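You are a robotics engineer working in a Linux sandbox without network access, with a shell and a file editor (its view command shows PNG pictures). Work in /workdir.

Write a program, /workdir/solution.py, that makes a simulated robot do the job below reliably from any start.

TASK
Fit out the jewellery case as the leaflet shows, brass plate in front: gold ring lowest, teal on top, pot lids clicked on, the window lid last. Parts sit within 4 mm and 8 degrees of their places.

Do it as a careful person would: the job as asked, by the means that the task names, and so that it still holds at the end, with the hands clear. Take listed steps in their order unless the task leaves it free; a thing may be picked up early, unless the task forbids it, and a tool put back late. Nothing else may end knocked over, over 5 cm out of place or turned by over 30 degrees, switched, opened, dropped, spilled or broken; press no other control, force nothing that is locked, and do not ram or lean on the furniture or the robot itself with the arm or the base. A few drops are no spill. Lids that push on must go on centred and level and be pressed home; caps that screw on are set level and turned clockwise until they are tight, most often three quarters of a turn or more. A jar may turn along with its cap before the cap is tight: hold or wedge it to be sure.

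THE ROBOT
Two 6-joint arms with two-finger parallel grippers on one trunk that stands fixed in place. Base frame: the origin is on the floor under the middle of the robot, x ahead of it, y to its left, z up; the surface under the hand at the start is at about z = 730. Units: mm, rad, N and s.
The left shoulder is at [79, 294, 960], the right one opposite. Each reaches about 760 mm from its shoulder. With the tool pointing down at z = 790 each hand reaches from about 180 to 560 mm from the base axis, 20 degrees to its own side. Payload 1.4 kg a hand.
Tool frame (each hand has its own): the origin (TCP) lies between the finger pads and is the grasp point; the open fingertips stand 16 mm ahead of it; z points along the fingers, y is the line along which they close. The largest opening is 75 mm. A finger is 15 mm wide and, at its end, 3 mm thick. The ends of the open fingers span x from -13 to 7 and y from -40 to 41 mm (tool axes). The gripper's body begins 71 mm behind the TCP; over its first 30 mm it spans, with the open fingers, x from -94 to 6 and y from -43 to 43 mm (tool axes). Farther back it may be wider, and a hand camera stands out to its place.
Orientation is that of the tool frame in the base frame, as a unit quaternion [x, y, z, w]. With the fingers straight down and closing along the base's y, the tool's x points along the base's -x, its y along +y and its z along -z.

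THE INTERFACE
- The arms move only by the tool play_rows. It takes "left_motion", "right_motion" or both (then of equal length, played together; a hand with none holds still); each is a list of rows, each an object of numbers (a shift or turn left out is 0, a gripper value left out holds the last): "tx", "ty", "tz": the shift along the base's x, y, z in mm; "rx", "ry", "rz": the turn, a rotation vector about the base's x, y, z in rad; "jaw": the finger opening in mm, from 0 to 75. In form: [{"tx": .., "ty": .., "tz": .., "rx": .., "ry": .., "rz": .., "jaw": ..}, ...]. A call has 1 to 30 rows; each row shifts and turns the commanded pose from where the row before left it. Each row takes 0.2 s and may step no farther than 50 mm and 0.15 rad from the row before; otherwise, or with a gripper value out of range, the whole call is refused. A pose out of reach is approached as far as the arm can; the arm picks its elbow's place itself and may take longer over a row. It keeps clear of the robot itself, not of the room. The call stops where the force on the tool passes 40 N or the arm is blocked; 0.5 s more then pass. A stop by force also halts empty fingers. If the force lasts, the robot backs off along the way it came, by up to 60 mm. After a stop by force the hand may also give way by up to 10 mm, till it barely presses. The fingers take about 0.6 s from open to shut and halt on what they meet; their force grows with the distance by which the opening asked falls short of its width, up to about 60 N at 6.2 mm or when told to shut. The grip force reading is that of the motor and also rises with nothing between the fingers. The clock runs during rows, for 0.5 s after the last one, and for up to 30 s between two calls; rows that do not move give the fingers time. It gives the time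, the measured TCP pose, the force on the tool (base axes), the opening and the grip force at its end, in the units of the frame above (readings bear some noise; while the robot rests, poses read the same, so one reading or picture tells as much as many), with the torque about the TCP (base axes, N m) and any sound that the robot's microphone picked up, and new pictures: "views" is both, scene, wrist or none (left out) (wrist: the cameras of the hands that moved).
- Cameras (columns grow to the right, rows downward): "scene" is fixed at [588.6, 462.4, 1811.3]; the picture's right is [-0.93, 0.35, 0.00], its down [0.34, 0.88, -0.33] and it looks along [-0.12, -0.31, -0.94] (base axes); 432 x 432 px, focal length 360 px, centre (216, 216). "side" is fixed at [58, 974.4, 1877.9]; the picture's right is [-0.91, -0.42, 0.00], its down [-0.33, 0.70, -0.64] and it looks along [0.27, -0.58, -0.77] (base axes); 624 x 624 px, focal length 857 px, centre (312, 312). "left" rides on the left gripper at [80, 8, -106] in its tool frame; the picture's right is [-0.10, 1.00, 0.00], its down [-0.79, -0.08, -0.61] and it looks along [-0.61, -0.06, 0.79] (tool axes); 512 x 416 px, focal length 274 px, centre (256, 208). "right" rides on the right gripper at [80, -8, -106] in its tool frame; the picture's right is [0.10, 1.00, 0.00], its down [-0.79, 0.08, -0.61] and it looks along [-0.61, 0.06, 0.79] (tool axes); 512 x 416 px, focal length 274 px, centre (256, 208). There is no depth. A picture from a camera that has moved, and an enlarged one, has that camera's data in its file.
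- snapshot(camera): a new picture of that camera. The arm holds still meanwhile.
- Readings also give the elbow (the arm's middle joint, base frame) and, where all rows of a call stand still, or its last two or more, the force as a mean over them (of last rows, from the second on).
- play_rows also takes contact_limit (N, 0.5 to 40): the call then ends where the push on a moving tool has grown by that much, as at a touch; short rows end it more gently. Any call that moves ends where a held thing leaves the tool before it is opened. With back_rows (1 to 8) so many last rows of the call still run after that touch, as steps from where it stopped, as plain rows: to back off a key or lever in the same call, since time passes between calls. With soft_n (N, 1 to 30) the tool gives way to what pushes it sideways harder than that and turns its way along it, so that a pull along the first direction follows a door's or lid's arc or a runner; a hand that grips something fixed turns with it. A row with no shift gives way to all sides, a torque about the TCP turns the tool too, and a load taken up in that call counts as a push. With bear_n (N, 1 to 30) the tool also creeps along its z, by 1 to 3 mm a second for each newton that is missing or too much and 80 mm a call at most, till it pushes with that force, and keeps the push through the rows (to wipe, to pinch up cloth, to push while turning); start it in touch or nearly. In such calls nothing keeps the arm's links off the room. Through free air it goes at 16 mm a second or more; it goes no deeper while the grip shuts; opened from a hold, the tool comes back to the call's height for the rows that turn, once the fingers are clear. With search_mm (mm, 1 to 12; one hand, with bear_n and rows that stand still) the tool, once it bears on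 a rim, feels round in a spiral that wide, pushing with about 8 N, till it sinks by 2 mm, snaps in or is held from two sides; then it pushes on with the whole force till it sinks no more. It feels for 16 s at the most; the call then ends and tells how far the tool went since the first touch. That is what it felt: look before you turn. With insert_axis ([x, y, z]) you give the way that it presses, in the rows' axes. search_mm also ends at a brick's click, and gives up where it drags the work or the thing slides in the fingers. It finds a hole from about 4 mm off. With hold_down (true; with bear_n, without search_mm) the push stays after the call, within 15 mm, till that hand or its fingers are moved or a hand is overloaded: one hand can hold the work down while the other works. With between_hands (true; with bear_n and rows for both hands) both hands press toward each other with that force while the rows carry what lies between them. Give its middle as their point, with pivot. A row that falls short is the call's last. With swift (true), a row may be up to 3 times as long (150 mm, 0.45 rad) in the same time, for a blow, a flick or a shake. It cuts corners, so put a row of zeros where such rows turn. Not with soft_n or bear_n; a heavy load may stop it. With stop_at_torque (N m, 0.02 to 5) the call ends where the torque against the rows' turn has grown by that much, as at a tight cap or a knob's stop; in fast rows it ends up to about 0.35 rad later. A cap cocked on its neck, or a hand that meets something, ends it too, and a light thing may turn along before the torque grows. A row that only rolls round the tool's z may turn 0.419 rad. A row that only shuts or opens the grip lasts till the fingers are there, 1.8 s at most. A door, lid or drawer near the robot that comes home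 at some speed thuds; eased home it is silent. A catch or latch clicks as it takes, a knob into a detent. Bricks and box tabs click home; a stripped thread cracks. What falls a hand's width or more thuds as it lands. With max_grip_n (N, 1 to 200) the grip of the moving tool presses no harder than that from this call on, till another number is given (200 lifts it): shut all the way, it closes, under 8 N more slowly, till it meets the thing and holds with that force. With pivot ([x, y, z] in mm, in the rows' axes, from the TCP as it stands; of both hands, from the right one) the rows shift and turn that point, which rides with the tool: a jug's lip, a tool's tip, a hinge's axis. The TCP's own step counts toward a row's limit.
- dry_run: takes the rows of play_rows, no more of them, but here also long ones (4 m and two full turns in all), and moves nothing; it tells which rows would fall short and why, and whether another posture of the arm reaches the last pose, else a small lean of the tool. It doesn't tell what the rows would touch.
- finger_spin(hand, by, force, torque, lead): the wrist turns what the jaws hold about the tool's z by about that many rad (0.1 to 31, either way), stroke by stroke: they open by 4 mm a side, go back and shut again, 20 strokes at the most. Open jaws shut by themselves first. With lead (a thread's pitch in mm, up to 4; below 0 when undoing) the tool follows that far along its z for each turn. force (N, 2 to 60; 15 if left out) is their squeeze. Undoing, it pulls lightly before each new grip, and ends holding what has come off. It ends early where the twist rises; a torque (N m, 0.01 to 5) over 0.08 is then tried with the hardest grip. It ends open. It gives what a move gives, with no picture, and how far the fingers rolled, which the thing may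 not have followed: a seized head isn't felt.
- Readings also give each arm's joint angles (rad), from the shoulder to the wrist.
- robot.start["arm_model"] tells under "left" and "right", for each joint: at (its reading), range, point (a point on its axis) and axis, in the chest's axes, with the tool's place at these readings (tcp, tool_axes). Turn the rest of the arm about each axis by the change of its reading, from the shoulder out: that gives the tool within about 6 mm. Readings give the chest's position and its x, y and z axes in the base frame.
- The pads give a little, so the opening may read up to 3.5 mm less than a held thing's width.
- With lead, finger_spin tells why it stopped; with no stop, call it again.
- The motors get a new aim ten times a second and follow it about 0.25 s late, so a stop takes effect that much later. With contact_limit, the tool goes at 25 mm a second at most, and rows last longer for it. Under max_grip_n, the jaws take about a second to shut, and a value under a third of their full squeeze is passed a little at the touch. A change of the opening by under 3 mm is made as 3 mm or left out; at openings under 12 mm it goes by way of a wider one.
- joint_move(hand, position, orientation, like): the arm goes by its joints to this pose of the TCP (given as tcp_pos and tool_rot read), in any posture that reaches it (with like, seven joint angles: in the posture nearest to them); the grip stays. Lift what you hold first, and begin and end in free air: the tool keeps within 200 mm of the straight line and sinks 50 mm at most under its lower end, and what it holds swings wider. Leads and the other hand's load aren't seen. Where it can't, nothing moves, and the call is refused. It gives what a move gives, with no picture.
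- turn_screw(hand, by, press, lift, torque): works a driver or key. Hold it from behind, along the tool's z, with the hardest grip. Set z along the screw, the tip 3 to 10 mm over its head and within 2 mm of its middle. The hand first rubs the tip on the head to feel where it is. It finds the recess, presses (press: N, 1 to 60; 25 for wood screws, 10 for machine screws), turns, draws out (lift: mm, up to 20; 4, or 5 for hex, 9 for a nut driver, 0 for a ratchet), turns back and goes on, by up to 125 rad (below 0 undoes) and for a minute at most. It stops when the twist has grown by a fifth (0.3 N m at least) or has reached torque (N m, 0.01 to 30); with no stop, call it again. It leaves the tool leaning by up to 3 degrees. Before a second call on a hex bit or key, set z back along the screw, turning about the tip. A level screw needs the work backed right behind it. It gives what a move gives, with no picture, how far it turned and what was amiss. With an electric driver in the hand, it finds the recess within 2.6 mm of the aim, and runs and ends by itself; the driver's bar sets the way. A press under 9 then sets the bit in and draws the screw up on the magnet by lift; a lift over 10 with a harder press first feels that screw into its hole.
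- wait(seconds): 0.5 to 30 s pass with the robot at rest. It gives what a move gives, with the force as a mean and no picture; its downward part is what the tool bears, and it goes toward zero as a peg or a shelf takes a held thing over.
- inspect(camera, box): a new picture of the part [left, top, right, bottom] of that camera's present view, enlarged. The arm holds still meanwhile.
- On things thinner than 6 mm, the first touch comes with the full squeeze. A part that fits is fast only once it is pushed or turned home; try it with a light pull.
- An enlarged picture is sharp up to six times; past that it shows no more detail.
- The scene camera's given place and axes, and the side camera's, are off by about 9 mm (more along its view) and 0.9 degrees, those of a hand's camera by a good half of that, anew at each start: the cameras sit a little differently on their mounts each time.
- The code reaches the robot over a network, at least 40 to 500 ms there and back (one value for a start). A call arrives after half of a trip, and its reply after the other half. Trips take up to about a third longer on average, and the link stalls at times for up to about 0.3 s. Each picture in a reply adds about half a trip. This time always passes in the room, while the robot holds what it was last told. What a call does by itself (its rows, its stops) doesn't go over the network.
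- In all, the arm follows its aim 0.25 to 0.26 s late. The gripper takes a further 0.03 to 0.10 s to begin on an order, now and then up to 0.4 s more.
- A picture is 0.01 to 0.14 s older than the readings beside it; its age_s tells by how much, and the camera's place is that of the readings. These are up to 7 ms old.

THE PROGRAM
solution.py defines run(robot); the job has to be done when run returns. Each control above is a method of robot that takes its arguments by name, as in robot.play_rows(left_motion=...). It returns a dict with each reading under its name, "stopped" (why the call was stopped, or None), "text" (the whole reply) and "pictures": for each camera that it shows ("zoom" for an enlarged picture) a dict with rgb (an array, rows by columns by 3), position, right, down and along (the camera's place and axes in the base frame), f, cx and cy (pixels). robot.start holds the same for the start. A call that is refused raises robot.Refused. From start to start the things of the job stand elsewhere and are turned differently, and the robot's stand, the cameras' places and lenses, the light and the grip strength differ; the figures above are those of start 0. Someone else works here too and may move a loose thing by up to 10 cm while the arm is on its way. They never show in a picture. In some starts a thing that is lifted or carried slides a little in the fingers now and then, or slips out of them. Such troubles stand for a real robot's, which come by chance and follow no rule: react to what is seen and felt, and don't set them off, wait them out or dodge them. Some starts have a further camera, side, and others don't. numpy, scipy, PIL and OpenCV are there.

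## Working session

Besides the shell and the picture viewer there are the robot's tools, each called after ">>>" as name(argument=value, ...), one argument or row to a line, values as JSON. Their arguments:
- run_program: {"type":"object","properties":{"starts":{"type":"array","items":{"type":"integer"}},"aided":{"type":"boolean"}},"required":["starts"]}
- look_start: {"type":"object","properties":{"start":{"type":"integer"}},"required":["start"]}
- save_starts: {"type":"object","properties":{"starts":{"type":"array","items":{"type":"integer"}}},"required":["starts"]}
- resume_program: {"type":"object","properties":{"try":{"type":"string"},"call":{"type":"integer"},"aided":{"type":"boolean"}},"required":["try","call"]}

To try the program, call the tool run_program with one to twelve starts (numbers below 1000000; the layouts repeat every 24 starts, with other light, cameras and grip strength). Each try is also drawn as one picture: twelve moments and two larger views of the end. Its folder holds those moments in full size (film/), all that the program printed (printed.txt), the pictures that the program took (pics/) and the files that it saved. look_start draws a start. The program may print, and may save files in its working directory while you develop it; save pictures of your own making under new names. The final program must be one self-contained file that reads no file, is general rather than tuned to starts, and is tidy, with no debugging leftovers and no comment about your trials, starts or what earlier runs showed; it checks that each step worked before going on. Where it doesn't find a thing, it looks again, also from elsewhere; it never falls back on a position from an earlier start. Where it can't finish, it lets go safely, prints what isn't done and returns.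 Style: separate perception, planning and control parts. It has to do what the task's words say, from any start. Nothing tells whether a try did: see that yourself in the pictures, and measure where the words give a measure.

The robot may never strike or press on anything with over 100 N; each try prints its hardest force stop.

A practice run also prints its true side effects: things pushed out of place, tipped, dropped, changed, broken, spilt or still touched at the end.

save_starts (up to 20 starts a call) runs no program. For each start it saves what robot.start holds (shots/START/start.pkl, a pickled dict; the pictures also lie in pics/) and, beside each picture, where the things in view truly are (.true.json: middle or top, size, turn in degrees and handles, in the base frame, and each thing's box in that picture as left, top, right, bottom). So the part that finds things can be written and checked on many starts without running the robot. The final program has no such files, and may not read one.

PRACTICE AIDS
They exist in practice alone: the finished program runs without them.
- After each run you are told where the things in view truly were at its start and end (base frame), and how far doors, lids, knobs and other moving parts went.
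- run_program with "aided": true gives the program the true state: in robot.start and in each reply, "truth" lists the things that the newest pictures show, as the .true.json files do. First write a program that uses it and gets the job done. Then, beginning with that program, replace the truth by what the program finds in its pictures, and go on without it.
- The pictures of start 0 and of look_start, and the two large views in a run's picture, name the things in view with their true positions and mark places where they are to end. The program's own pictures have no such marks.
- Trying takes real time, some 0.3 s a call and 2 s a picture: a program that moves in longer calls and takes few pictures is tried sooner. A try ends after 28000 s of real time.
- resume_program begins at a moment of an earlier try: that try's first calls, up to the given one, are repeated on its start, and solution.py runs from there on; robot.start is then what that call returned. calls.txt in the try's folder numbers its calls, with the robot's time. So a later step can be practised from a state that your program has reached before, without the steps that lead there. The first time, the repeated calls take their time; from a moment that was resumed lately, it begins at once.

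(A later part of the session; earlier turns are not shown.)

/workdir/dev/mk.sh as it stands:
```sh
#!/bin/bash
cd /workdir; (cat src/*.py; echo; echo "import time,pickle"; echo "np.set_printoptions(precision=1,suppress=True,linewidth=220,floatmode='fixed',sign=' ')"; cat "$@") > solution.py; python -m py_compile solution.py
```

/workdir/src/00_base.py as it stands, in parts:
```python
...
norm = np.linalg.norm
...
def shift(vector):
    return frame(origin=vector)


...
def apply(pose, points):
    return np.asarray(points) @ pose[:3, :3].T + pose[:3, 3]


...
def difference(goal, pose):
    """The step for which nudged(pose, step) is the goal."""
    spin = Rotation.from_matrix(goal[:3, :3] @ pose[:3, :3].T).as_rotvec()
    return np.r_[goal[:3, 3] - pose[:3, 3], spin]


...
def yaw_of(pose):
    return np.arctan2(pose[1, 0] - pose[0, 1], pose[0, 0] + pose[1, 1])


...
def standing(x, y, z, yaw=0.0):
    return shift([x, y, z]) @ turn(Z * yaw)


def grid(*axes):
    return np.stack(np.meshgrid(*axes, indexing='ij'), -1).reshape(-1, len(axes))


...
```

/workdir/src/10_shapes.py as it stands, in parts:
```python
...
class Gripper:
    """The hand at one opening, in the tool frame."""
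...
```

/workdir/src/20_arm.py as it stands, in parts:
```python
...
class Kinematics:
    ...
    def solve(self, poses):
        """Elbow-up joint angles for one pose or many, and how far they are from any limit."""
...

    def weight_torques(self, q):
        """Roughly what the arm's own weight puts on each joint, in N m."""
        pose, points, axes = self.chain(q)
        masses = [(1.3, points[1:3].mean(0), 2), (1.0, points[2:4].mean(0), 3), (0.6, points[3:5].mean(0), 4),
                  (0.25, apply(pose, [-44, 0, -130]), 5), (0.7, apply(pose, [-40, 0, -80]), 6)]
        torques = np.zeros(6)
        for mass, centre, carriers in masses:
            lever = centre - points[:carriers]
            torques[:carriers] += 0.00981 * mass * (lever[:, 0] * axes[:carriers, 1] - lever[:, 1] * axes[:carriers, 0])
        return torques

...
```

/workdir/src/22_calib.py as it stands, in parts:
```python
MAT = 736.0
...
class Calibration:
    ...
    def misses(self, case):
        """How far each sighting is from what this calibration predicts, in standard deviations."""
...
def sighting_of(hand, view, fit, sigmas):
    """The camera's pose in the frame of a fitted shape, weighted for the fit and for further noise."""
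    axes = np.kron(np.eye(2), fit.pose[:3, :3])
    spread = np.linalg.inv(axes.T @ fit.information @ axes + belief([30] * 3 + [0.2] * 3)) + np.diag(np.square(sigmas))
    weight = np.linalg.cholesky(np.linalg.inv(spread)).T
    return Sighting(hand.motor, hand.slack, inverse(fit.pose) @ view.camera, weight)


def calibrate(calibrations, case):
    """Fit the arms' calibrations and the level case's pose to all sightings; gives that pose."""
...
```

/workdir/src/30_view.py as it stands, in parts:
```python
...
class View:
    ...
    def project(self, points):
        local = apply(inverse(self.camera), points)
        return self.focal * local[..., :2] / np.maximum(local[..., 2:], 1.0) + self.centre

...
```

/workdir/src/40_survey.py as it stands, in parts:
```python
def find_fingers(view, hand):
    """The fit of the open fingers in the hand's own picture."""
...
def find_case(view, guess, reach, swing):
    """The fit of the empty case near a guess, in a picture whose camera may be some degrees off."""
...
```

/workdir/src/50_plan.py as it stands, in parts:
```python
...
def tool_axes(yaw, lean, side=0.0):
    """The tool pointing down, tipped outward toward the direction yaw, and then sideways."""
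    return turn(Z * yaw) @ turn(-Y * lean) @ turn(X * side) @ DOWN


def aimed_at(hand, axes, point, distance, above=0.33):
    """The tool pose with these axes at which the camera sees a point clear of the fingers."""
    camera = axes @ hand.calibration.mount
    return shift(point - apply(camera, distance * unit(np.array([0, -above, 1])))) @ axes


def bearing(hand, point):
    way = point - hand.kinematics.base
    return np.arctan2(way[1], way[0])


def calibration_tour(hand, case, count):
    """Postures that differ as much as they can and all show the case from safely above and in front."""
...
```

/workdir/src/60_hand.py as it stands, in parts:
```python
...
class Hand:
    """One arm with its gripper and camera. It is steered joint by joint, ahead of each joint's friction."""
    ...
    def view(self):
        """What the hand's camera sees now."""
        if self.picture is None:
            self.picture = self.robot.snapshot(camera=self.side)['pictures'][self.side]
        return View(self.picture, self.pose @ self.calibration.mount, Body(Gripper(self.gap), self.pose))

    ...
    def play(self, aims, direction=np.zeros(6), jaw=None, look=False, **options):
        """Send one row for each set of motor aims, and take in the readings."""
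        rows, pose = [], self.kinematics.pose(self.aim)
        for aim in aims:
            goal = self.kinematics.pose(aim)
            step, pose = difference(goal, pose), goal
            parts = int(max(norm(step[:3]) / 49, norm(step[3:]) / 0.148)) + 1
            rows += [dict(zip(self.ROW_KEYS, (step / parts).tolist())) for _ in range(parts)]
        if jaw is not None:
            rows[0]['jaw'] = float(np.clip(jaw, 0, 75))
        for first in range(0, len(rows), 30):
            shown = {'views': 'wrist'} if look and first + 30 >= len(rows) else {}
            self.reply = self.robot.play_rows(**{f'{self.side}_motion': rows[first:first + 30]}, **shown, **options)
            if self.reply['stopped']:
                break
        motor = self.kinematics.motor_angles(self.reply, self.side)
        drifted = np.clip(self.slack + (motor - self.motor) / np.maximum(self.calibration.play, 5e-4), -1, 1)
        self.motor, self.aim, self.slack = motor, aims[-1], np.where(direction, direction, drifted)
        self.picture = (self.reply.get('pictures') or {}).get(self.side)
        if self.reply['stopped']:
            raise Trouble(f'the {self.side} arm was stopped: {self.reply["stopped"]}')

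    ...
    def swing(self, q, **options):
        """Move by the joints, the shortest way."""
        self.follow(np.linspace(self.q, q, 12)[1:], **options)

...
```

```bash
cd /workdir && python - <<'E'
import pickle,json
s=pickle.load(open('shots/0/start.pkl','rb'))
print(s.keys()); print(s['text'][:1500])
print(json.dumps(json.load(open('shots/0/pics/'+sorted(__import__('os').listdir('shots/0/pics'))[-1])))[:2500])
E
ls shots/0/pics
```

```text
dict_keys(['stopped', 'text', 'time', 'left_tcp_pos', 'left_tool_rot', 'left_force', 'left_ft_torque', 'left_finger_gap', 'left_gripper_force', 'left_joint angles', 'left_elbow', 'right_tcp_pos', 'right_tool_rot', 'right_force', 'right_ft_torque', 'right_finger_gap', 'right_gripper_force', 'right_joint angles', 'right_elbow', 'chest position', 'chest axes', 'pictures', 'arm_model'])
time: 0.0
left_tcp_pos: [343.3, 197.1, 964.0]
left_tool_rot: [0.005, 1.0, -0.004, 0.008]
left_force: [0.1, -0.1, 0.8]
left_ft_torque: [-0.03, -0.05, -0.02]
left_finger_gap: 74.9
left_gripper_force: 0.1
left_joint angles: [0.305, 0.257, 0.0, 1.595, 1.272, 1.569, 0.293]
left_elbow: [143.1, 273.7, 1215.1]
right_tcp_pos: [316.1, -109.6, 964.8]
right_tool_rot: [-0.008, 1.0, 0.0, 0.008]
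right_force: [-0.2, 0.1, 0.2]
right_ft_torque: [0.0, 0.0, 0.02]
right_finger_gap: 74.9
right_gripper_force: 0.0
right_joint angles: [0.571, 0.309, 0.0, 1.525, 1.293, 1.58, 0.555]
right_elbow: [143.9, -246.0, 1210.9]
chest position: [0.0, -0.1, 959.9]
chest axes: [[1.0, -0.0004, 0.0], [0.0004, 1.0, 0.0], [0.0, 0.0, 1.0]]
{"time_s": 0.0, "things": [{"name": "walnut jewellery case", "centre": [539.0, 170.0, 764.0], "size": [240.0, 172.0, 56.0], "yaw": -89.0, "tilt": 0, "foot_top_z": [736.0, 792.0], "box": [164, 244, 318, 395]}, {"name": "long divider", "centre": [425.0, 448.0, 758.0], "size": [223.0, 5.0, 34.0], "yaw": -89.0, "tilt": 0, "foot_top_z": [741.0, 775.0], "box": [187, 410, 262, 545]}, {"name": "short divider", "centre": [385.0, 447.0, 758.0], "size": [153.0, 5.0, 34.0], "yaw": -89.0, "tilt": 0, "foot_top_z": [741.0, 775.0], "box": [225, 437, 275, 535]}, {"name": "short divider", "centre": [345.0, 447.0, 758.0], "size": [153.0, 5.0, 34.0], "yaw": -89.0, "tilt": 0, "foot_top_z": [741.0, 775.0], "box": [251, 447, 299, 546]}, {"name": "pink ring roll", "centre": [424.0, -281.0, 754.0], "size": [21.0, 71.0, 36.0], "yaw": 137.0, "tilt": 0, "foot_top_z": [736.0, 772.0]}, {"name": "pink ring roll", "centre": [612.0, -25.0, 754.0], "size": [21.0, 71.0, 36.0], "yaw": 148.0, "tilt": 0, "foot_top_z": [736.0, 772.0], "box": [241, 219, 279, 250]}, {"name": "pink ring roll", "centre": [592.0, -152.0, 754.0], "size": [21.0, 71.0, 36.0], "yaw": -84.0, "tilt": 0, "foot_top_z": [736.0, 772.0], "box": [280, 193, 300, 206]}, {"name": "blue watch pillow", "centre": [335.0, -99.0, 754.0], "size": [62.0, 44.0, 36.0], "yaw": -171.0, "tilt": 0, "foot_top_z": [736.0, 772.0], "box": [395, 242, 432, 269]}, {"name": "black ring post", "centre": [336.0, 305.0, 758.0], "size": [44.0, 44.0, 44.0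], "yaw": -35.0, "tilt": 0, "foot_top_z": [736.0, 780.0], "box": [308, 411, 336, 441]}, {"name": "gold band ring", "centre": [388.0, 141.0, 740.0], "size": [24.0, 24.0, 9.0], "yaw": 149.0, "tilt": 0, "foot_top_z": [736.0, 745.0], "box": [327, 336, 341, 349]}, {"name": "silver band ring", "centre": [381.0, 67.0, 740.0], "size": [24.0, 24.0, 9.0], "yaw": -89.0, "tilt": 0, "foot_top_z": [736.0, 745.0], "box": [348, 307, 361, 320]}, {"name": "teal band ring", "centre": [392.0, 197.0, 740.0], "size": [24.0, 24.0, 9.0], "yaw": 89.0, "tilt": 0, "foot_top_z": [736.0, 745.0], "box": [311, 359, 325, 373]}, {"name": "white earring pot", "centre": [499.0, -106.0, 752.0], "size": [44.0, 44.0, 32.0], "yaw": -89.0, "tilt": 0, "foot_top_z": [736.0, 768.0]}, {"name": "red earring pot", "centre": [513.0, -181.0, 752.0], "size": [44.0, 44.0, 32.0], "yaw": 179.0, "tilt": 0, "foot_top_z": [736.0, 768.0], "box": [343, 185, 354, 213]}, {"name": "green earring pot", "centre": [498.0, -21.0, 752.0], "size": [44.0, 44.0, 32.0], "ya
000_left.json
000_left.png
000_left.true.json
000_right.json
000_right.png
000_right.true.json
000_scene.json
000_scene.png
000_scene.true.json
000_side.json
000_side.png
000_side.true.json
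```

```bash
cd /workdir && cat exp/e5.py exp/e6.py; cat runs/011_start0/out.txt | cut -c1-230; head -60 runs/012_start0/out.txt | cut -c1-230
```

```text
def run(robot):
    log=[]; t0=time.time(); out=open('out.txt','w')
    a=Arm(robot,'left',log)
    np.set_printoptions(precision=1,suppress=True,linewidth=200,floatmode='fixed',sign=' ')
    a.go(T_(toolR(-0.2,0.25),[500,200,870]),hold=3)
    q0,_=a.kin.ik(a.cmd,joints(a.r,'left'))
    def Q(): return estq(a.kin,a.r,'left')
    def P(*x): print(*x,file=out)
    f=np.array([8,30,20,20,15,14])*1e-3
    S=np.array([1,1,-1,1,1,1])
    for sg in(1,-1):
      for k in range(6):
        s=S*sg;qt=q0+k*1e-3
        jplay(a,[qt-s*(f+.015)]*3+[qt+s*f*.0,qt+s*f]+[qt+s*f]*3)
        e=Q()-qt;jplay(a,[qt]);P('A',sg,k,e*1e3,'neutral',(Q()-qt)*1e3)
    for amp in(1.0,1.25,1.5,1.75,2.0):
      for sg in(1,1,-1,-1):
        q=Q();s=S*sg
        jplay(a,[q+s*f*amp,q,q]);P('B',amp,sg,(Q()-q)*1e3*s)
    rng=np.random.default_rng(0)
    for n,hi,lo in((12,1.8,.7),(8,1.6,.8)):
      for k in range(6):
        qt=q0+rng.normal(0,.004,6);q=Q()
        jplay(a,[qt+S*f*A*(-1)**i for i,A in enumerate(np.linspace(hi,lo,n))]+[qt]);P('C',n,(q-qt)*1e3,'->',(Q()-qt)*1e3)
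    out.close()
    print(time.time()-t0)
    pickle.dump((robot.start,log),open('log.pkl','wb'))
def run(robot):
    log=[]; t0=time.time(); out=open('out.txt','w')
    a=Arm(robot,'left',log)
    np.set_printoptions(precision=1,suppress=True,linewidth=200,floatmode='fixed',sign=' ')
    a.go(T_(toolR(-0.2,0.25),[500,200,870]),hold=3)
    def Q(): return estq(a.kin,a.r,'left')
    def P(*x): print(*x,file=out)
    E=np.eye(6)*1e-3
    for mode in('plain','j2','z'):
      for j,sg in((4,1),(3,1),(4,-1),(3,-1)):
        q0=Q();qc=q0+sg*8*E[j]
        for k in range(18):
            qc=qc+sg*1.5*E[j]
            if mode=='plain': qs=[qc,qc]
            elif mode=='j2': qs=[qc+14*E[1],qc]
            else: qs=[qc+14*E[1]+12*E[5]+10*E[2],qc]
            jplay(a,qs,tag=mode);P(mode,j,sg,'cmd',(qc-q0)[j]*1e3,'q',(Q()-q0)*1e3,'F',np.array(a.r['left_force']))
    out.close()
    print(time.time()-t0)
    pickle.dump((robot.start,log),open('log.pkl','wb'))
A 1 0 [ 3.6  1.7  3.1 -0.9  2.9  3.4] neutral [ 1.5  1.4  0.5  0.6  1.2  2.2]
A 1 1 [-0.0 -0.1 -0.4 -4.5 -3.2  2.2] neutral [-0.4 -0.6 -2.0 -1.5 -3.4  2.1]
A 1 2 [ 4.2 -0.4  9.5 -3.0  4.7  3.4] neutral [ 1.4 -2.1  9.2 -2.3  2.5  2.1]
A 1 3 [ 2.9  0.1  3.0 -2.5 -0.9  3.5] neutral [-1.3 -0.4  2.1 -2.6 -4.0  2.7]
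A 1 4 [ 5.8  4.1 -0.8  0.6  4.3  6.6] neutral [ 1.6  3.1 -1.7  0.7  1.5  4.8]
A 1 5 [ 3.1  7.8 -9.2  5.3  0.0  3.0] neutral [ 0.3  6.3 -9.5  4.6 -1.8  2.8]
A -1 0 [-1.1  8.1 -1.3  7.8  3.6 -1.6] neutral [ 0.8 10.1  1.5  6.0  4.1 -1.5]
A -1 1 [-1.7  7.3  2.7  4.4  2.9 -6.4] neutral [ 1.1  7.4  4.4  4.1  3.0 -4.8]
A -1 2 [-5.9  5.4 13.8  1.6 -4.0 -7.5] neutral [-1.9  6.7 14.8  1.3 -0.8 -5.6]
A -1 3 [-5.8  5.0 14.8 -2.0 -0.0 -8.2] neutral [-2.8  6.0 17.1 -2.5  0.7 -6.7]
A -1 4 [-2.9  8.2  5.1  3.8  1.4 -7.3] neutral [ 0.6  8.8  7.5  1.6  3.1 -5.8]
A -1 5 [-6.1  4.5 14.4 -3.9 -2.9 -8.4] neutral [-3.0  5.3 15.1 -3.9 -2.4 -6.6]
B 1.0 1 [ 0.5  1.3  0.7  0.2  0.1  0.2]
B 1.0 1 [ 0.6  0.9  0.8  0.1  1.1  2.0]
B 1.0 -1 [ 0.8  0.7  0.5  0.2  1.0  0.1]
B 1.0 -1 [-0.4  0.2 -0.0 -0.3 -0.2 -0.1]
B 1.25 1 [-1.3  0.0 -0.6 -0.5  0.2  0.8]
B 1.25 1 [-0.3 -0.1  0.1  0.2  0.1 -0.2]
B 1.25 -1 [ 0.6  0.5  9.0 -0.5  0.6  0.1]
B 1.25 -1 [-1.0 -0.4  4.2  0.5 -0.6 -0.4]
B 1.5 1 [ 1.9  1.1  3.7  2.7  0.5  0.7]
B 1.5 1 [ 0.5 -0.0 -0.0  0.1 -0.1  1.4]
B 1.5 -1 [-0.3 -0.2  5.5 -0.1  0.4  0.7]
B 1.5 -1 [ 0.2  0.1  5.2  0.2  0.2  0.1]
B 1.75 1 [ 0.1  4.8  6.2  4.4 -0.3  2.2]
B 1.75 1 [ 0.7  0.8 -0.7 -0.3  0.9  1.4]
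B 1.75 -1 [ 1.2  0.4  6.8 -0.1  0.2  1.7]
B 1.75 -1 [  0.1   0.3  14.4   3.4   0.6   2.0]
B 2.0 1 [ 0.0  7.0  4.5  2.6  2.9  2.1]
B 2.0 1 [-0.4  4.4  3.1  3.7  0.4  1.8]
B 2.0 -1 [  2.4   4.6  19.4   5.6   1.4   6.8]
B 2.0 -1 [  0.2   1.5  10.8   2.5   1.8   2.0]
C 12 [ 0.1 23.5 75.7  2.6  5.2 -3.4] -> [ 1.0 18.2 14.1  4.3  5.4 -1.5]
C 12 [-3.7 13.9 19.5  9.7  5.8 -0.2] -> [-1.0 13.9  8.7  6.9  4.9  0.3]
C 12 [ 13.5  18.5  10.8   4.7   4.6   1.7] -> [  2.8  16.7   8.1   3.3   3.5   1.4]
C 12 [-8.1 11.7  3.6 -5.1  4.0 -1.3] -> [-2.0 11.7  2.8 -4.5  3.5 -1.3]
C 12 [-4.0 15.5  5.2  4.6  2.7 -0.7] -> [-0.6 15.4  2.5  4.8  3.5  0.3]
C 12 [ 7.1 16.6  0.2 -1.1  0.8 -0.3] -> [ 2.5 16.2  1.4 -0.0  1.3  1.5]
C 8 [ 1.1 15.9 -2.3 -3.8  7.2 -3.1] -> [ 1.7 13.5  7.4 -4.8  6.8 -2.8]
C 8 [-6.3  9.8  9.5  2.5 -4.0 -4.6] -> [-1.9 10.0  5.1  2.7 -2.2 -1.6]
C 8 [-3.8  7.9  4.7  6.3  3.6  3.6] -> [ 1.2  8.6  0.3  5.7  3.4  3.1]
C 8 [13.6 12.3  0.0 -2.0  8.1  8.3] -> [ 4.1 11.2  0.9 -1.7  6.2  3.8]
C 8 [ 0.7 17.4 -4.4  3.1  0.1  2.2] -> [ 2.3 17.3 -0.1  3.4  1.5  2.1]
C 8 [-5.8  7.3  4.3 10.3  2.6 -1.7] -> [-2.0  8.0  3.6  8.7  2.5 -1.0]
plain 4 1 cmd 9.500000000000064 q [-0.2 -0.4 -1.7  1.5  0.1 -0.1] F [ 0.3 -0.7  1.0]
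plain 4 1 cmd 11.00000000000012 q [-0.2 -0.4 -1.7  1.5  0.1 -0.1] F [ 1.9 -0.6  0.7]
plain 4 1 cmd 12.500000000000178 q [-0.3 -0.4 -1.6  1.5  0.1 -0.2] F [ 1.6 -0.9 -0.6]
plain 4 1 cmd 14.000000000000234 q [-0.3 -0.4 -1.6  1.5  0.1 -0.2] F [ 1.2  0.5  0.8]
plain 4 1 cmd 15.500000000000291 q [ 1.0 -0.5 -1.3  1.2  4.1  0.2] F [ 0.6 -0.9  0.0]
plain 4 1 cmd 17.000000000000348 q [ 1.0 -0.5 -1.3  1.2  4.1  0.2] F [ 0.5 -0.2  0.3]
plain 4 1 cmd 18.500000000000405 q [ 1.0 -0.5 -1.3  1.2  4.1  0.2] F [ 0.1 -1.0 -0.2]
plain 4 1 cmd 20.000000000000462 q [ 0.9 -0.5 -1.3  1.3  4.2  0.2] F [ 0.2 -0.1  0.4]
plain 4 1 cmd 21.50000000000052 q [ 0.9 -0.5 -1.3  1.3  4.2  0.2] F [-0.6  0.1 -0.5]
plain 4 1 cmd 23.000000000000576 q [ 1.2 -0.3 -1.2  1.1  6.7 -0.7] F [-1.5 -0.3 -0.9]
plain 4 1 cmd 24.500000000000632 q [ 0.1  0.1 -0.7  0.6  7.5 -0.4] F [ 0.6  0.0 -0.2]
plain 4 1 cmd 26.00000000000069 q [-0.0  0.1 -0.7  0.7  7.6 -0.4] F [ 0.4  0.0  0.3]
plain 4 1 cmd 27.500000000000746 q [ 1.3  0.2 -0.6  0.5 10.6 -0.8] F [-1.6  0.6 -0.8]
plain 4 1 cmd 29.000000000000803 q [-0.3 -0.3 -1.3  1.1 10.9 -0.7] F [ 0.0 -0.4 -0.5]
plain 4 1 cmd 30.50000000000086 q [-0.3 -0.3 -1.3  1.1 10.9 -0.7] F [ 0.2  0.6  0.8]
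plain 4 1 cmd 32.00000000000092 q [ 0.4 -0.2 -1.3  1.1 13.0 -0.5] F [-1.0  0.7  1.3]
plain 4 1 cmd 33.50000000000097 q [ 1.0 -0.2 -1.4  1.2 17.3 -0.4] F [-0.2 -0.1  0.4]
plain 4 1 cmd 35.00000000000103 q [ 1.1  0.0 -1.2  1.0 18.0  0.5] F [-1.3  1.0 -1.2]
plain 3 1 cmd 9.499999999999954 q [ 0.2 -0.0  0.0 -0.1 -2.8 -0.6] F [-3.4  1.5 -0.9]
plain 3 1 cmd 10.999999999999899 q [ 0.5  0.0 -0.6  1.0 -3.0 -0.4] F [-0.5  0.0 -0.9]
plain 3 1 cmd 12.499999999999844 q [ 0.5  0.0 -0.6  1.0 -3.0 -0.4] F [ 0.3 -0.2 -0.1]
plain 3 1 cmd 13.99999999999979 q [ 0.5 -0.1 -0.7  1.1 -3.0 -0.4] F [ 1.1  0.1  0.4]
plain 3 1 cmd 15.499999999999737 q [ 0.1 -0.1 -0.4  1.2 -4.0 -0.6] F [-4.0  0.5 -1.7]
plain 3 1 cmd 16.99999999999968 q [ 0.2 -0.1 -0.5  1.2 -4.0 -0.6] F [-4.1  1.4 -1.7]
plain 3 1 cmd 18.499999999999627 q [ 1.5  0.1 -1.1  1.4 -3.0  0.1] F [-3.0  0.0 -1.6]
plain 3 1 cmd 19.999999999999574 q [ 1.1 -0.0 -1.3  1.5 -2.8 -0.2] F [-1.4  0.9 -0.2]
plain 3 1 cmd 21.49999999999952 q [ 1.9 -0.2 -1.0  1.8 -3.2  0.3] F [-0.5  0.4 -0.6]
plain 3 1 cmd 22.999999999999467 q [ 1.8 -0.3 -1.1  2.0 -3.1  0.2] F [ 0.9 -0.4  0.6]
plain 3 1 cmd 24.49999999999941 q [ 0.5  0.0 -1.9  5.2 -3.2 -0.4] F [-1.9  1.9 -1.5]
plain 3 1 cmd 25.999999999999357 q [ 0.2  0.0 -1.9  5.1 -3.1 -0.6] F [ 1.3  0.2 -0.1]
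plain 3 1 cmd 27.499999999999304 q [ 0.2 -0.0 -1.8  5.2 -3.1 -0.5] F [-0.4  0.8 -0.6]
plain 3 1 cmd 28.999999999999247 q [-0.1 -0.2 -1.9  5.5 -2.9 -0.7] F [ 1.7 -0.1 -0.1]
plain 3 1 cmd 30.499999999999194 q [ 0.5  0.2 -1.3  7.8 -2.5 -0.4] F [ 0.3  0.8 -1.5]
plain 3 1 cmd 31.99999999999914 q [ 0.0  0.0 -1.0  8.3 -2.3 -0.7] F [ 0.3 -1.1 -0.9]
plain 3 1 cmd 33.49999999999908 q [-0.1 -0.1 -1.1  8.5 -2.2 -0.8] F [ 1.7 -0.9  0.8]
plain 3 1 cmd 34.999999999999034 q [-0.1 -0.1 -1.1 11.8 -2.5  0.2] F [-0.4 -0.9  0.0]
plain 4 -1 cmd -9.500000000000064 q [ 0.6  0.0 -0.2  0.5 -2.2 -0.5] F [ 0.1  0.4 -0.3]
plain 4 -1 cmd -11.00000000000012 q [ 0.6  0.0 -0.2  0.5 -2.2 -0.5] F [-0.2  0.2 -0.4]
plain 4 -1 cmd -12.500000000000178 q [ 1.5  0.1 -0.3  0.4 -2.2 -0.1] F [-0.5  0.7 -0.4]
plain 4 -1 cmd -14.000000000000234 q [ 1.4  0.1 -0.3  0.4 -2.6 -1.0] F [-0.3  0.0  0.5]
plain 4 -1 cmd -15.500000000000291 q [ 1.6  0.1 -0.3  0.3 -2.7 -0.9] F [-0.5  0.0 -0.3]
plain 4 -1 cmd -17.000000000000348 q [ 1.6  0.1 -0.3  0.3 -2.7 -0.9] F [ 0.1 -0.9  0.4]
plain 4 -1 cmd -18.500000000000405 q [-0.4  0.0 -0.2  0.4 -6.3 -0.9] F [-0.7 -0.2 -0.7]
plain 4 -1 cmd -20.000000000000462 q [ 0.2  0.1 -0.3  0.2 -6.6 -0.5] F [-0.9  0.7 -0.9]
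plain 4 -1 cmd -21.50000000000052 q [ 0.2  0.1 -0.3  0.2 -6.6 -0.5] F [-1.0 -0.3 -0.6]
plain 4 -1 cmd -23.000000000000576 q [ 0.2  0.1 -0.3  0.2 -6.6 -0.5] F [-0.5  0.1  0.0]
plain 4 -1 cmd -24.500000000000632 q [ 0.2  0.1 -0.3  0.2 -6.6 -0.5] F [-0.7  0.4  0.5]
plain 4 -1 cmd -26.00000000000069 q [ 0.5  0.1 -1.0 -0.1 -6.7 -0.3] F [ 2.0 -0.4  1.4]
plain 4 -1 cmd -27.500000000000746 q [  0.4   0.0  -1.0  -0.1 -10.0  -1.1] F [ 1.7 -0.1  0.0]
plain 4 -1 cmd -29.000000000000803 q [  1.0   0.4  -0.6  -0.6 -10.3  -0.7] F [ 1.4 -0.4  0.1]
plain 4 -1 cmd -30.50000000000086 q [  0.5   0.3  -0.2  -0.4 -12.3  -0.0] F [ 1.5 -0.7  0.0]
plain 4 -1 cmd -32.00000000000092 q [  0.4   0.2  -0.1  -0.3 -13.4  -0.1] F [ 1.6 -0.5  0.5]
plain 4 -1 cmd -33.50000000000097 q [  1.9   0.1   0.1  -0.1 -13.6  -0.2] F [ 1.8 -0.3  0.3]
plain 4 -1 cmd -35.00000000000103 q [  1.8   0.2   0.2  -0.2 -13.5  -0.3] F [-0.9  0.6 -0.4]
plain 3 -1 cmd -9.499999999999954 q [-1.2 -0.2  0.5 -0.9  1.3 -0.6] F [-0.3  0.5 -0.2]
plain 3 -1 cmd -10.999999999999899 q [-1.2 -0.2  0.5 -0.9  1.3 -0.6] F [ 0.3 -0.8 -0.5]
plain 3 -1 cmd -12.499999999999844 q [-1.5 -0.1  0.7 -1.0  1.4 -0.8] F [-1.3  1.0  0.0]
plain 3 -1 cmd -13.99999999999979 q [-1.5 -0.0  0.6 -1.1  1.4 -0.8] F [-2.3  0.1 -0.4]
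plain 3 -1 cmd -15.499999999999737 q [-1.6 -0.2  0.2 -1.0  1.5 -0.8] F [ 2.9 -1.0  0.7]
plain 3 -1 cmd -16.99999999999968 q [-0.5 -0.1  0.4 -1.0  1.4 -0.3] F [ 1.3 -1.0  0.9]
```

```bash
cd /workdir && python - <<'E'
import re
s=open('src/60_hand.py').read()
s=s.replace("""        rows, pose = [], self.kinematics.pose(self.aim)
""","""        aims = [self.kinematics.confined(aim) for aim in aims]
        rows, pose = [], self.kinematics.pose(self.aim)
""")
open('src/60_hand.py','w').write(s)
s=open('src/20_arm.py').read()
s=s.replace("""    def weight_torques(self, q):""","""    def confined(self, q):
        \"\"\"The nearest joint angles that the arm can be told to take.\"\"\"
        low = self.limits[0].copy()
        low[2] = self.straight + 0.1
        return np.clip(q, low + 0.005, self.limits[1] - 0.005)

    def weight_torques(self, q):""")
open('src/20_arm.py','w').write(s)
E
cat > dev/t2.py <<'E'

def lookout(hand, point, distance, yaws, leans, case=None):
    best=[]
    skin=Gripper(75).skin()
    for yaw,lean,side in grid(yaws,leans,[0,.25,-.25]):
        pose=aimed_at(hand,tool_axes(yaw+bearing(hand,point),lean,side),point,distance)
        q,room=hand.kinematics.solve(pose);body=apply(pose,skin)
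        if room>.12 and body[:,2].min()>MAT+72 and pose[0,3]>170 and (case is None or (body[:,0]-case[0,3]-.25*(body[:,2]-MAT)).max()<95):
            best.append((abs(yaw-yaws[0])+1.5*abs(lean-leans[0])+2*abs(side),q))
    return min(best,key=lambda t:t[0])[1] if best else None

def run(robot):
    out=open('out.txt','w');t0=time.time()
    def P(*x): print(*x,file=out,flush=True)
    hands=[Hand(robot,s) for s in('left','right')];L,R=hands;cals=[h.calibration for h in hands]
    log=[];truth={}
    def note(r):
        for t in r.get('truth') or []:
            truth[(t['name'],tuple(np.round(np.array(t['centre'][:2])/8)))]=t
    note(robot.start)
    def park(h):
        sg=1 if h is L else -1
        h.swing(h.kinematics.solve(shift([250,sg*560,1000])@tool_axes(sg*.9,.1))[0])
    def keep(tag,h,pic=None): log.append((tag,h.side,pic or h.picture,h.motor,h.slack,h.gap));note(h.reply)
    def zoom(tag,h,c,r):
        v=h.view();px=v.project(c+grid(*[[-r,r]]*3)*[1,1,.6]);lo=px.min(0).clip(0,v.size-20).astype(int);hi=px.max(0).clip(20,v.size).astype(int)
        keep(tag+' z',h,robot.inspect(camera=h.side,box=[*lo.tolist(),*hi.tolist()])['pictures']['zoom'])
    park(R)
    c=np.array([490,130,MAT+30])
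    case=None
    for h in hands:
        if h is R: park(L);c=apply(case,[0,0,30])
        for d in (400,360,440,480,520,560):
            q=lookout(h,c,d,[0,.3,-.3],[.15,0,.3,.45,.6,.75])
            if q is not None: break
        for k in range(6):
            if k==1: tour=calibration_tour(h,case,5)
            if k: q=tour[k-1]
            h.swing(q,jaw=(75,55,35)[k%3],look=True);err=(h.q-q)*1e3
            v=h.view();t1=time.time();ff=find_fingers(v,h)
            if ff.support>.5: h.calibration.finger_sightings.append(sighting_of(h,v,ff,[.3,.3,.3,.002,.002,.002]))
            if case is None:
                f=find_case(v,standing(490,130,MAT),180,.2);case=standing(*f.pose[:2,3],MAT,yaw_of(f.pose))
            else: f=find_case(v,case,60 if k<1 else 30 if k<3 else 15,.1 if k<3 else 0)
            d=difference(f.pose,case)
            if f.support>.5 and f.count>150: h.calibration.case_sightings.append(sighting_of(h,v,f,[.4,.4,.4,.0015,.0015,.0015]))
            t2=time.time();case=calibrate(cals,case)
            P(h.side,k,'err',err,'fing %.2f case %.2f %d'%(ff.support,f.support,f.count),d*[1,1,1,1e3,1e3,1e3],case[:3,3],'%.1f %.1f'%(t2-t1,time.time()-t2))
            keep('cal',h)
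        cal=h.calibration;P(norm(cal.misses(case),axis=1));P(cal.offset*1e3,cal.flex*1e3,cal.play*1e3,difference(cal.mount,cal.nominal)*[1,1,1,1e3,1e3,1e3]);P(h.friction.terms.T*1e3)
        for p in ([(560,150),(560,450),(300,480),(300,180)] if h is L else [(560,-120),(300,-100),(300,-400),(560,-400)]):
            q=lookout(h,np.r_[p,MAT],340,[0,.3,-.3],[0,-.15,-.3,.15,.3,.45],case)
            if q is None: P('no view',p);continue
            h.swing(q,jaw=0,look=True);keep('survey',h)
        def pick(n):
            ts=[t for t in truth.values() if n in t['name']]
            return min(ts,key=lambda t:norm(np.array(t['centre'])-h.kinematics.base)) if ts else None
        for n,r in ([('window lid',0),('short div',0),('post',32),('gold band',20)] if h is L else [('red earring',32),('pillow',45),('roll',45)]):
            t=pick(n)
            if not t: P('no truth',n);continue
            cs=[np.array(t['centre'])]
            if 'red' in n: cs.append(np.r_[cs[0][0]-110,cs[0][1],742])
            for j,c in enumerate(cs):
              for yaws,leans in (([0,.3,-.3],[-.2,0,.2,.4]),([1.2,.9,.6],[-.45,-.3,-.15,0,.2]),([-1.2,-.9,-.6],[-.45,-.3,-.15,0,.2])):
                for dist in ((235,270,310) if r else (290,330)):
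                    q=lookout(h,c,dist,yaws,leans,case)
                    if q is not None: break
                if q is None: P('no view',n,yaws);continue
                h.swing(q,jaw=75,look=True);keep(n+str(j),h)
                zoom(n+str(j),h,c,(r if not j else 70) or 45)
    pickle.dump((robot.start,log,[c.deviations for c in cals],case,list(truth.values())),open('log.pkl','wb'))
    P(time.time()-t0,h.reply['time'])
E
dev/mk.sh dev/t2.py
```

```text
(no output)
```

>>> run_program(
  starts=[0,3,13],
  aided=true,
)

```text
start 0: the program ran to its end; ended at 236 s after 70 calls; force stops 0; side effects: none; picture: runs/014_start0/film.png
truly, at the start (base frame, mm): walnut jewellery case middle [539.0, 170.0, 764.0], turned -89.0 degrees; long divider middle [425.0, 448.0, 758.0], turned -89.0 degrees; short divider middle [385.0, 447.0, 758.0], turned -89.0 degrees; short divider middle [345.0, 447.0, 758.0], turned -89.0 degrees; pink ring roll middle [424.0, -281.0, 754.0], turned 137.0 degrees; pink ring roll middle [612.0, -25.0, 754.0], turned 148.0 degrees; pink ring roll middle [592.0, -152.0, 754.0], turned -84.0 degrees; blue watch pillow middle [335.0, -99.0, 754.0], turned -171.0 degrees; black ring post middle [336.0, 305.0, 758.0], turned -35.0 degrees; gold band ring middle [388.0, 141.0, 740.0], turned 149.0 degrees; silver band ring middle [381.0, 67.0, 740.0], turned -89.0 degrees; teal band ring middle [392.0, 197.0, 740.0], turned 89.0 degrees; white earring pot middle [499.0, -106.0, 752.0], turned -89.0 degrees; red earring pot middle [513.0, -181.0, 752.0], turned 179.0 degrees; green earring pot middle [498.0, -21.0, 752.0], turned -89.0 degrees; window lid middle [560.0, 450.0, 755.0], turned -89.0 degrees
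truly, at the end (base frame, mm): walnut jewellery case middle [539.0, 170.0, 764.0], turned -89.0 degrees; long divider middle [425.0, 448.0, 758.0], turned -89.0 degrees; short divider middle [385.0, 447.0, 758.0], turned -89.0 degrees; short divider middle [345.0, 447.0, 758.0], turned -89.0 degrees; pink ring roll middle [424.0, -281.0, 754.0], turned 137.0 degrees; pink ring roll middle [612.0, -25.0, 754.0], turned 148.0 degrees; pink ring roll middle [592.0, -152.0, 754.0], turned -84.0 degrees; blue watch pillow middle [335.0, -99.0, 754.0], turned -171.0 degrees; black ring post middle [336.0, 305.0, 758.0], turned -35.0 degrees; gold band ring middle [388.0, 141.0, 740.0], turned 149.0 degrees; silver band ring middle [381.0, 67.0, 740.0], turned -89.0 degrees; teal band ring middle [392.0, 197.0, 740.0], turned 89.0 degrees; white earring pot middle [499.0, -106.0, 752.0], turned -89.0 degrees; red earring pot middle [513.0, -181.0, 752.0], turned 179.0 degrees; green earring pot middle [498.0, -21.0, 752.0], turned -89.0 degrees; window lid middle [560.0, 450.0, 755.0], turned -89.0 degrees

start 3: the program ran to its end; ended at 194 s after 70 calls; force stops 0; side effects: none; picture: runs/014_start3/film.png
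truly, at the start (base frame, mm): walnut jewellery case middle [494.0, 68.0, 764.0], turned -89.0 degrees; long divider middle [379.0, 345.0, 758.0], turned -89.0 degrees; short divider middle [339.0, 345.0, 758.0], turned -89.0 degrees; short divider middle [299.0, 344.0, 758.0], turned -89.0 degrees; pink ring roll middle [583.0, -282.0, 754.0], turned 144.0 degrees; pink ring roll middle [522.0, -352.0, 754.0], turned -10.0 degrees; pink ring roll middle [375.0, -380.0, 754.0], turned 94.0 degrees; blue watch pillow middle [268.0, -199.0, 752.0], turned 107.0 degrees; black ring post middle [280.0, 204.0, 758.0], turned -164.0 degrees; gold band ring middle [336.0, 24.0, 740.0], turned -89.0 degrees; silver band ring middle [337.0, -36.0, 740.0], turned -89.0 degrees; teal band ring middle [335.0, 84.0, 740.0], turned -89.0 degrees; white earring pot middle [456.0, -208.0, 752.0], turned -89.0 degrees; red earring pot middle [458.0, -293.0, 752.0], turned -89.0 degrees; green earring pot middle [454.0, -123.0, 752.0], turned -89.0 degrees; window lid middle [514.0, 348.0, 755.0], turned -89.0 degrees
truly, at the end (base frame, mm): walnut jewellery case middle [494.0, 68.0, 764.0], turned -89.0 degrees; long divider middle [379.0, 345.0, 758.0], turned -89.0 degrees; short divider middle [339.0, 345.0, 758.0], turned -89.0 degrees; short divider middle [299.0, 344.0, 758.0], turned -89.0 degrees; pink ring roll middle [583.0, -282.0, 754.0], turned 144.0 degrees; pink ring roll middle [522.0, -352.0, 754.0], turned -10.0 degrees; pink ring roll middle [375.0, -380.0, 754.0], turned 94.0 degrees; blue watch pillow middle [268.0, -199.0, 752.0], turned 107.0 degrees; black ring post middle [280.0, 204.0, 758.0], turned -164.0 degrees; gold band ring middle [336.0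, 24.0, 740.0], turned -89.0 degrees; silver band ring middle [337.0, -36.0, 740.0], turned -89.0 degrees; teal band ring middle [335.0, 84.0, 740.0], turned -89.0 degrees; white earring pot middle [456.0, -208.0, 752.0], turned -89.0 degrees; red earring pot middle [458.0, -293.0, 752.0], turned -89.0 degrees; green earring pot middle [454.0, -123.0, 752.0], turned -89.0 degrees; window lid middle [514.0, 348.0, 755.0], turned -89.0 degrees

start 13: the program ran to its end; ended at 203 s after 70 calls; force stops 0; side effects: none; picture: runs/014_start13/film.png
truly, at the start (base frame, mm): walnut jewellery case middle [593.0, 123.0, 764.0], turned -88.0 degrees; long divider middle [476.0, 400.0, 758.0], turned -88.0 degrees; short divider middle [436.0, 399.0, 758.0], turned -88.0 degrees; short divider middle [396.0, 398.0, 758.0], turned -88.0 degrees; pink ring roll middle [380.0, -253.0, 754.0], turned -87.0 degrees; pink ring roll middle [619.0, -357.0, 740.0], turned -90.0 degrees; pink ring roll middle [667.0, -61.0, 754.0], turned -53.0 degrees; blue watch pillow middle [631.0, -243.0, 754.0], turned -135.0 degrees; black ring post middle [365.0, 214.0, 757.0], turned 144.0 degrees; gold band ring middle [435.0, 79.0, 740.0], turned -88.0 degrees; silver band ring middle [446.0, 18.0, 740.0], turned -122.0 degrees; teal band ring middle [433.0, 139.0, 740.0], turned -88.0 degrees; white earring pot middle [556.0, -153.0, 752.0], turned -88.0 degrees; red earring pot middle [558.0, -238.0, 752.0], turned -88.0 degrees; green earring pot middle [572.0, -59.0, 752.0], turned 106.0 degrees; window lid middle [611.0, 404.0, 755.0], turned -88.0 degrees
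truly, at the end (base frame, mm): walnut jewellery case middle [593.0, 123.0, 764.0], turned -88.0 degrees; long divider middle [476.0, 400.0, 758.0], turned -88.0 degrees; short divider middle [436.0, 399.0, 758.0], turned -88.0 degrees; short divider middle [396.0, 398.0, 758.0], turned -88.0 degrees; pink ring roll middle [380.0, -253.0, 754.0], turned -87.0 degrees; pink ring roll middle [619.0, -357.0, 740.0], turned -90.0 degrees; pink ring roll middle [667.0, -61.0, 754.0], turned -53.0 degrees; blue watch pillow middle [631.0, -243.0, 754.0], turned -135.0 degrees; black ring post middle [365.0, 214.0, 757.0], turned 144.0 degrees; gold band ring middle [435.0, 79.0, 740.0], turned -88.0 degrees; silver band ring middle [446.0, 18.0, 740.0], turned -122.0 degrees; teal band ring middle [433.0, 139.0, 740.0], turned -88.0 degrees; white earring pot middle [556.0, -153.0, 752.0], turned -88.0 degrees; red earring pot middle [558.0, -238.0, 752.0], turned -88.0 degrees; green earring pot middle [572.0, -59.0, 752.0], turned 106.0 degrees; window lid middle [611.0, 404.0, 755.0], turned -88.0 degrees
```

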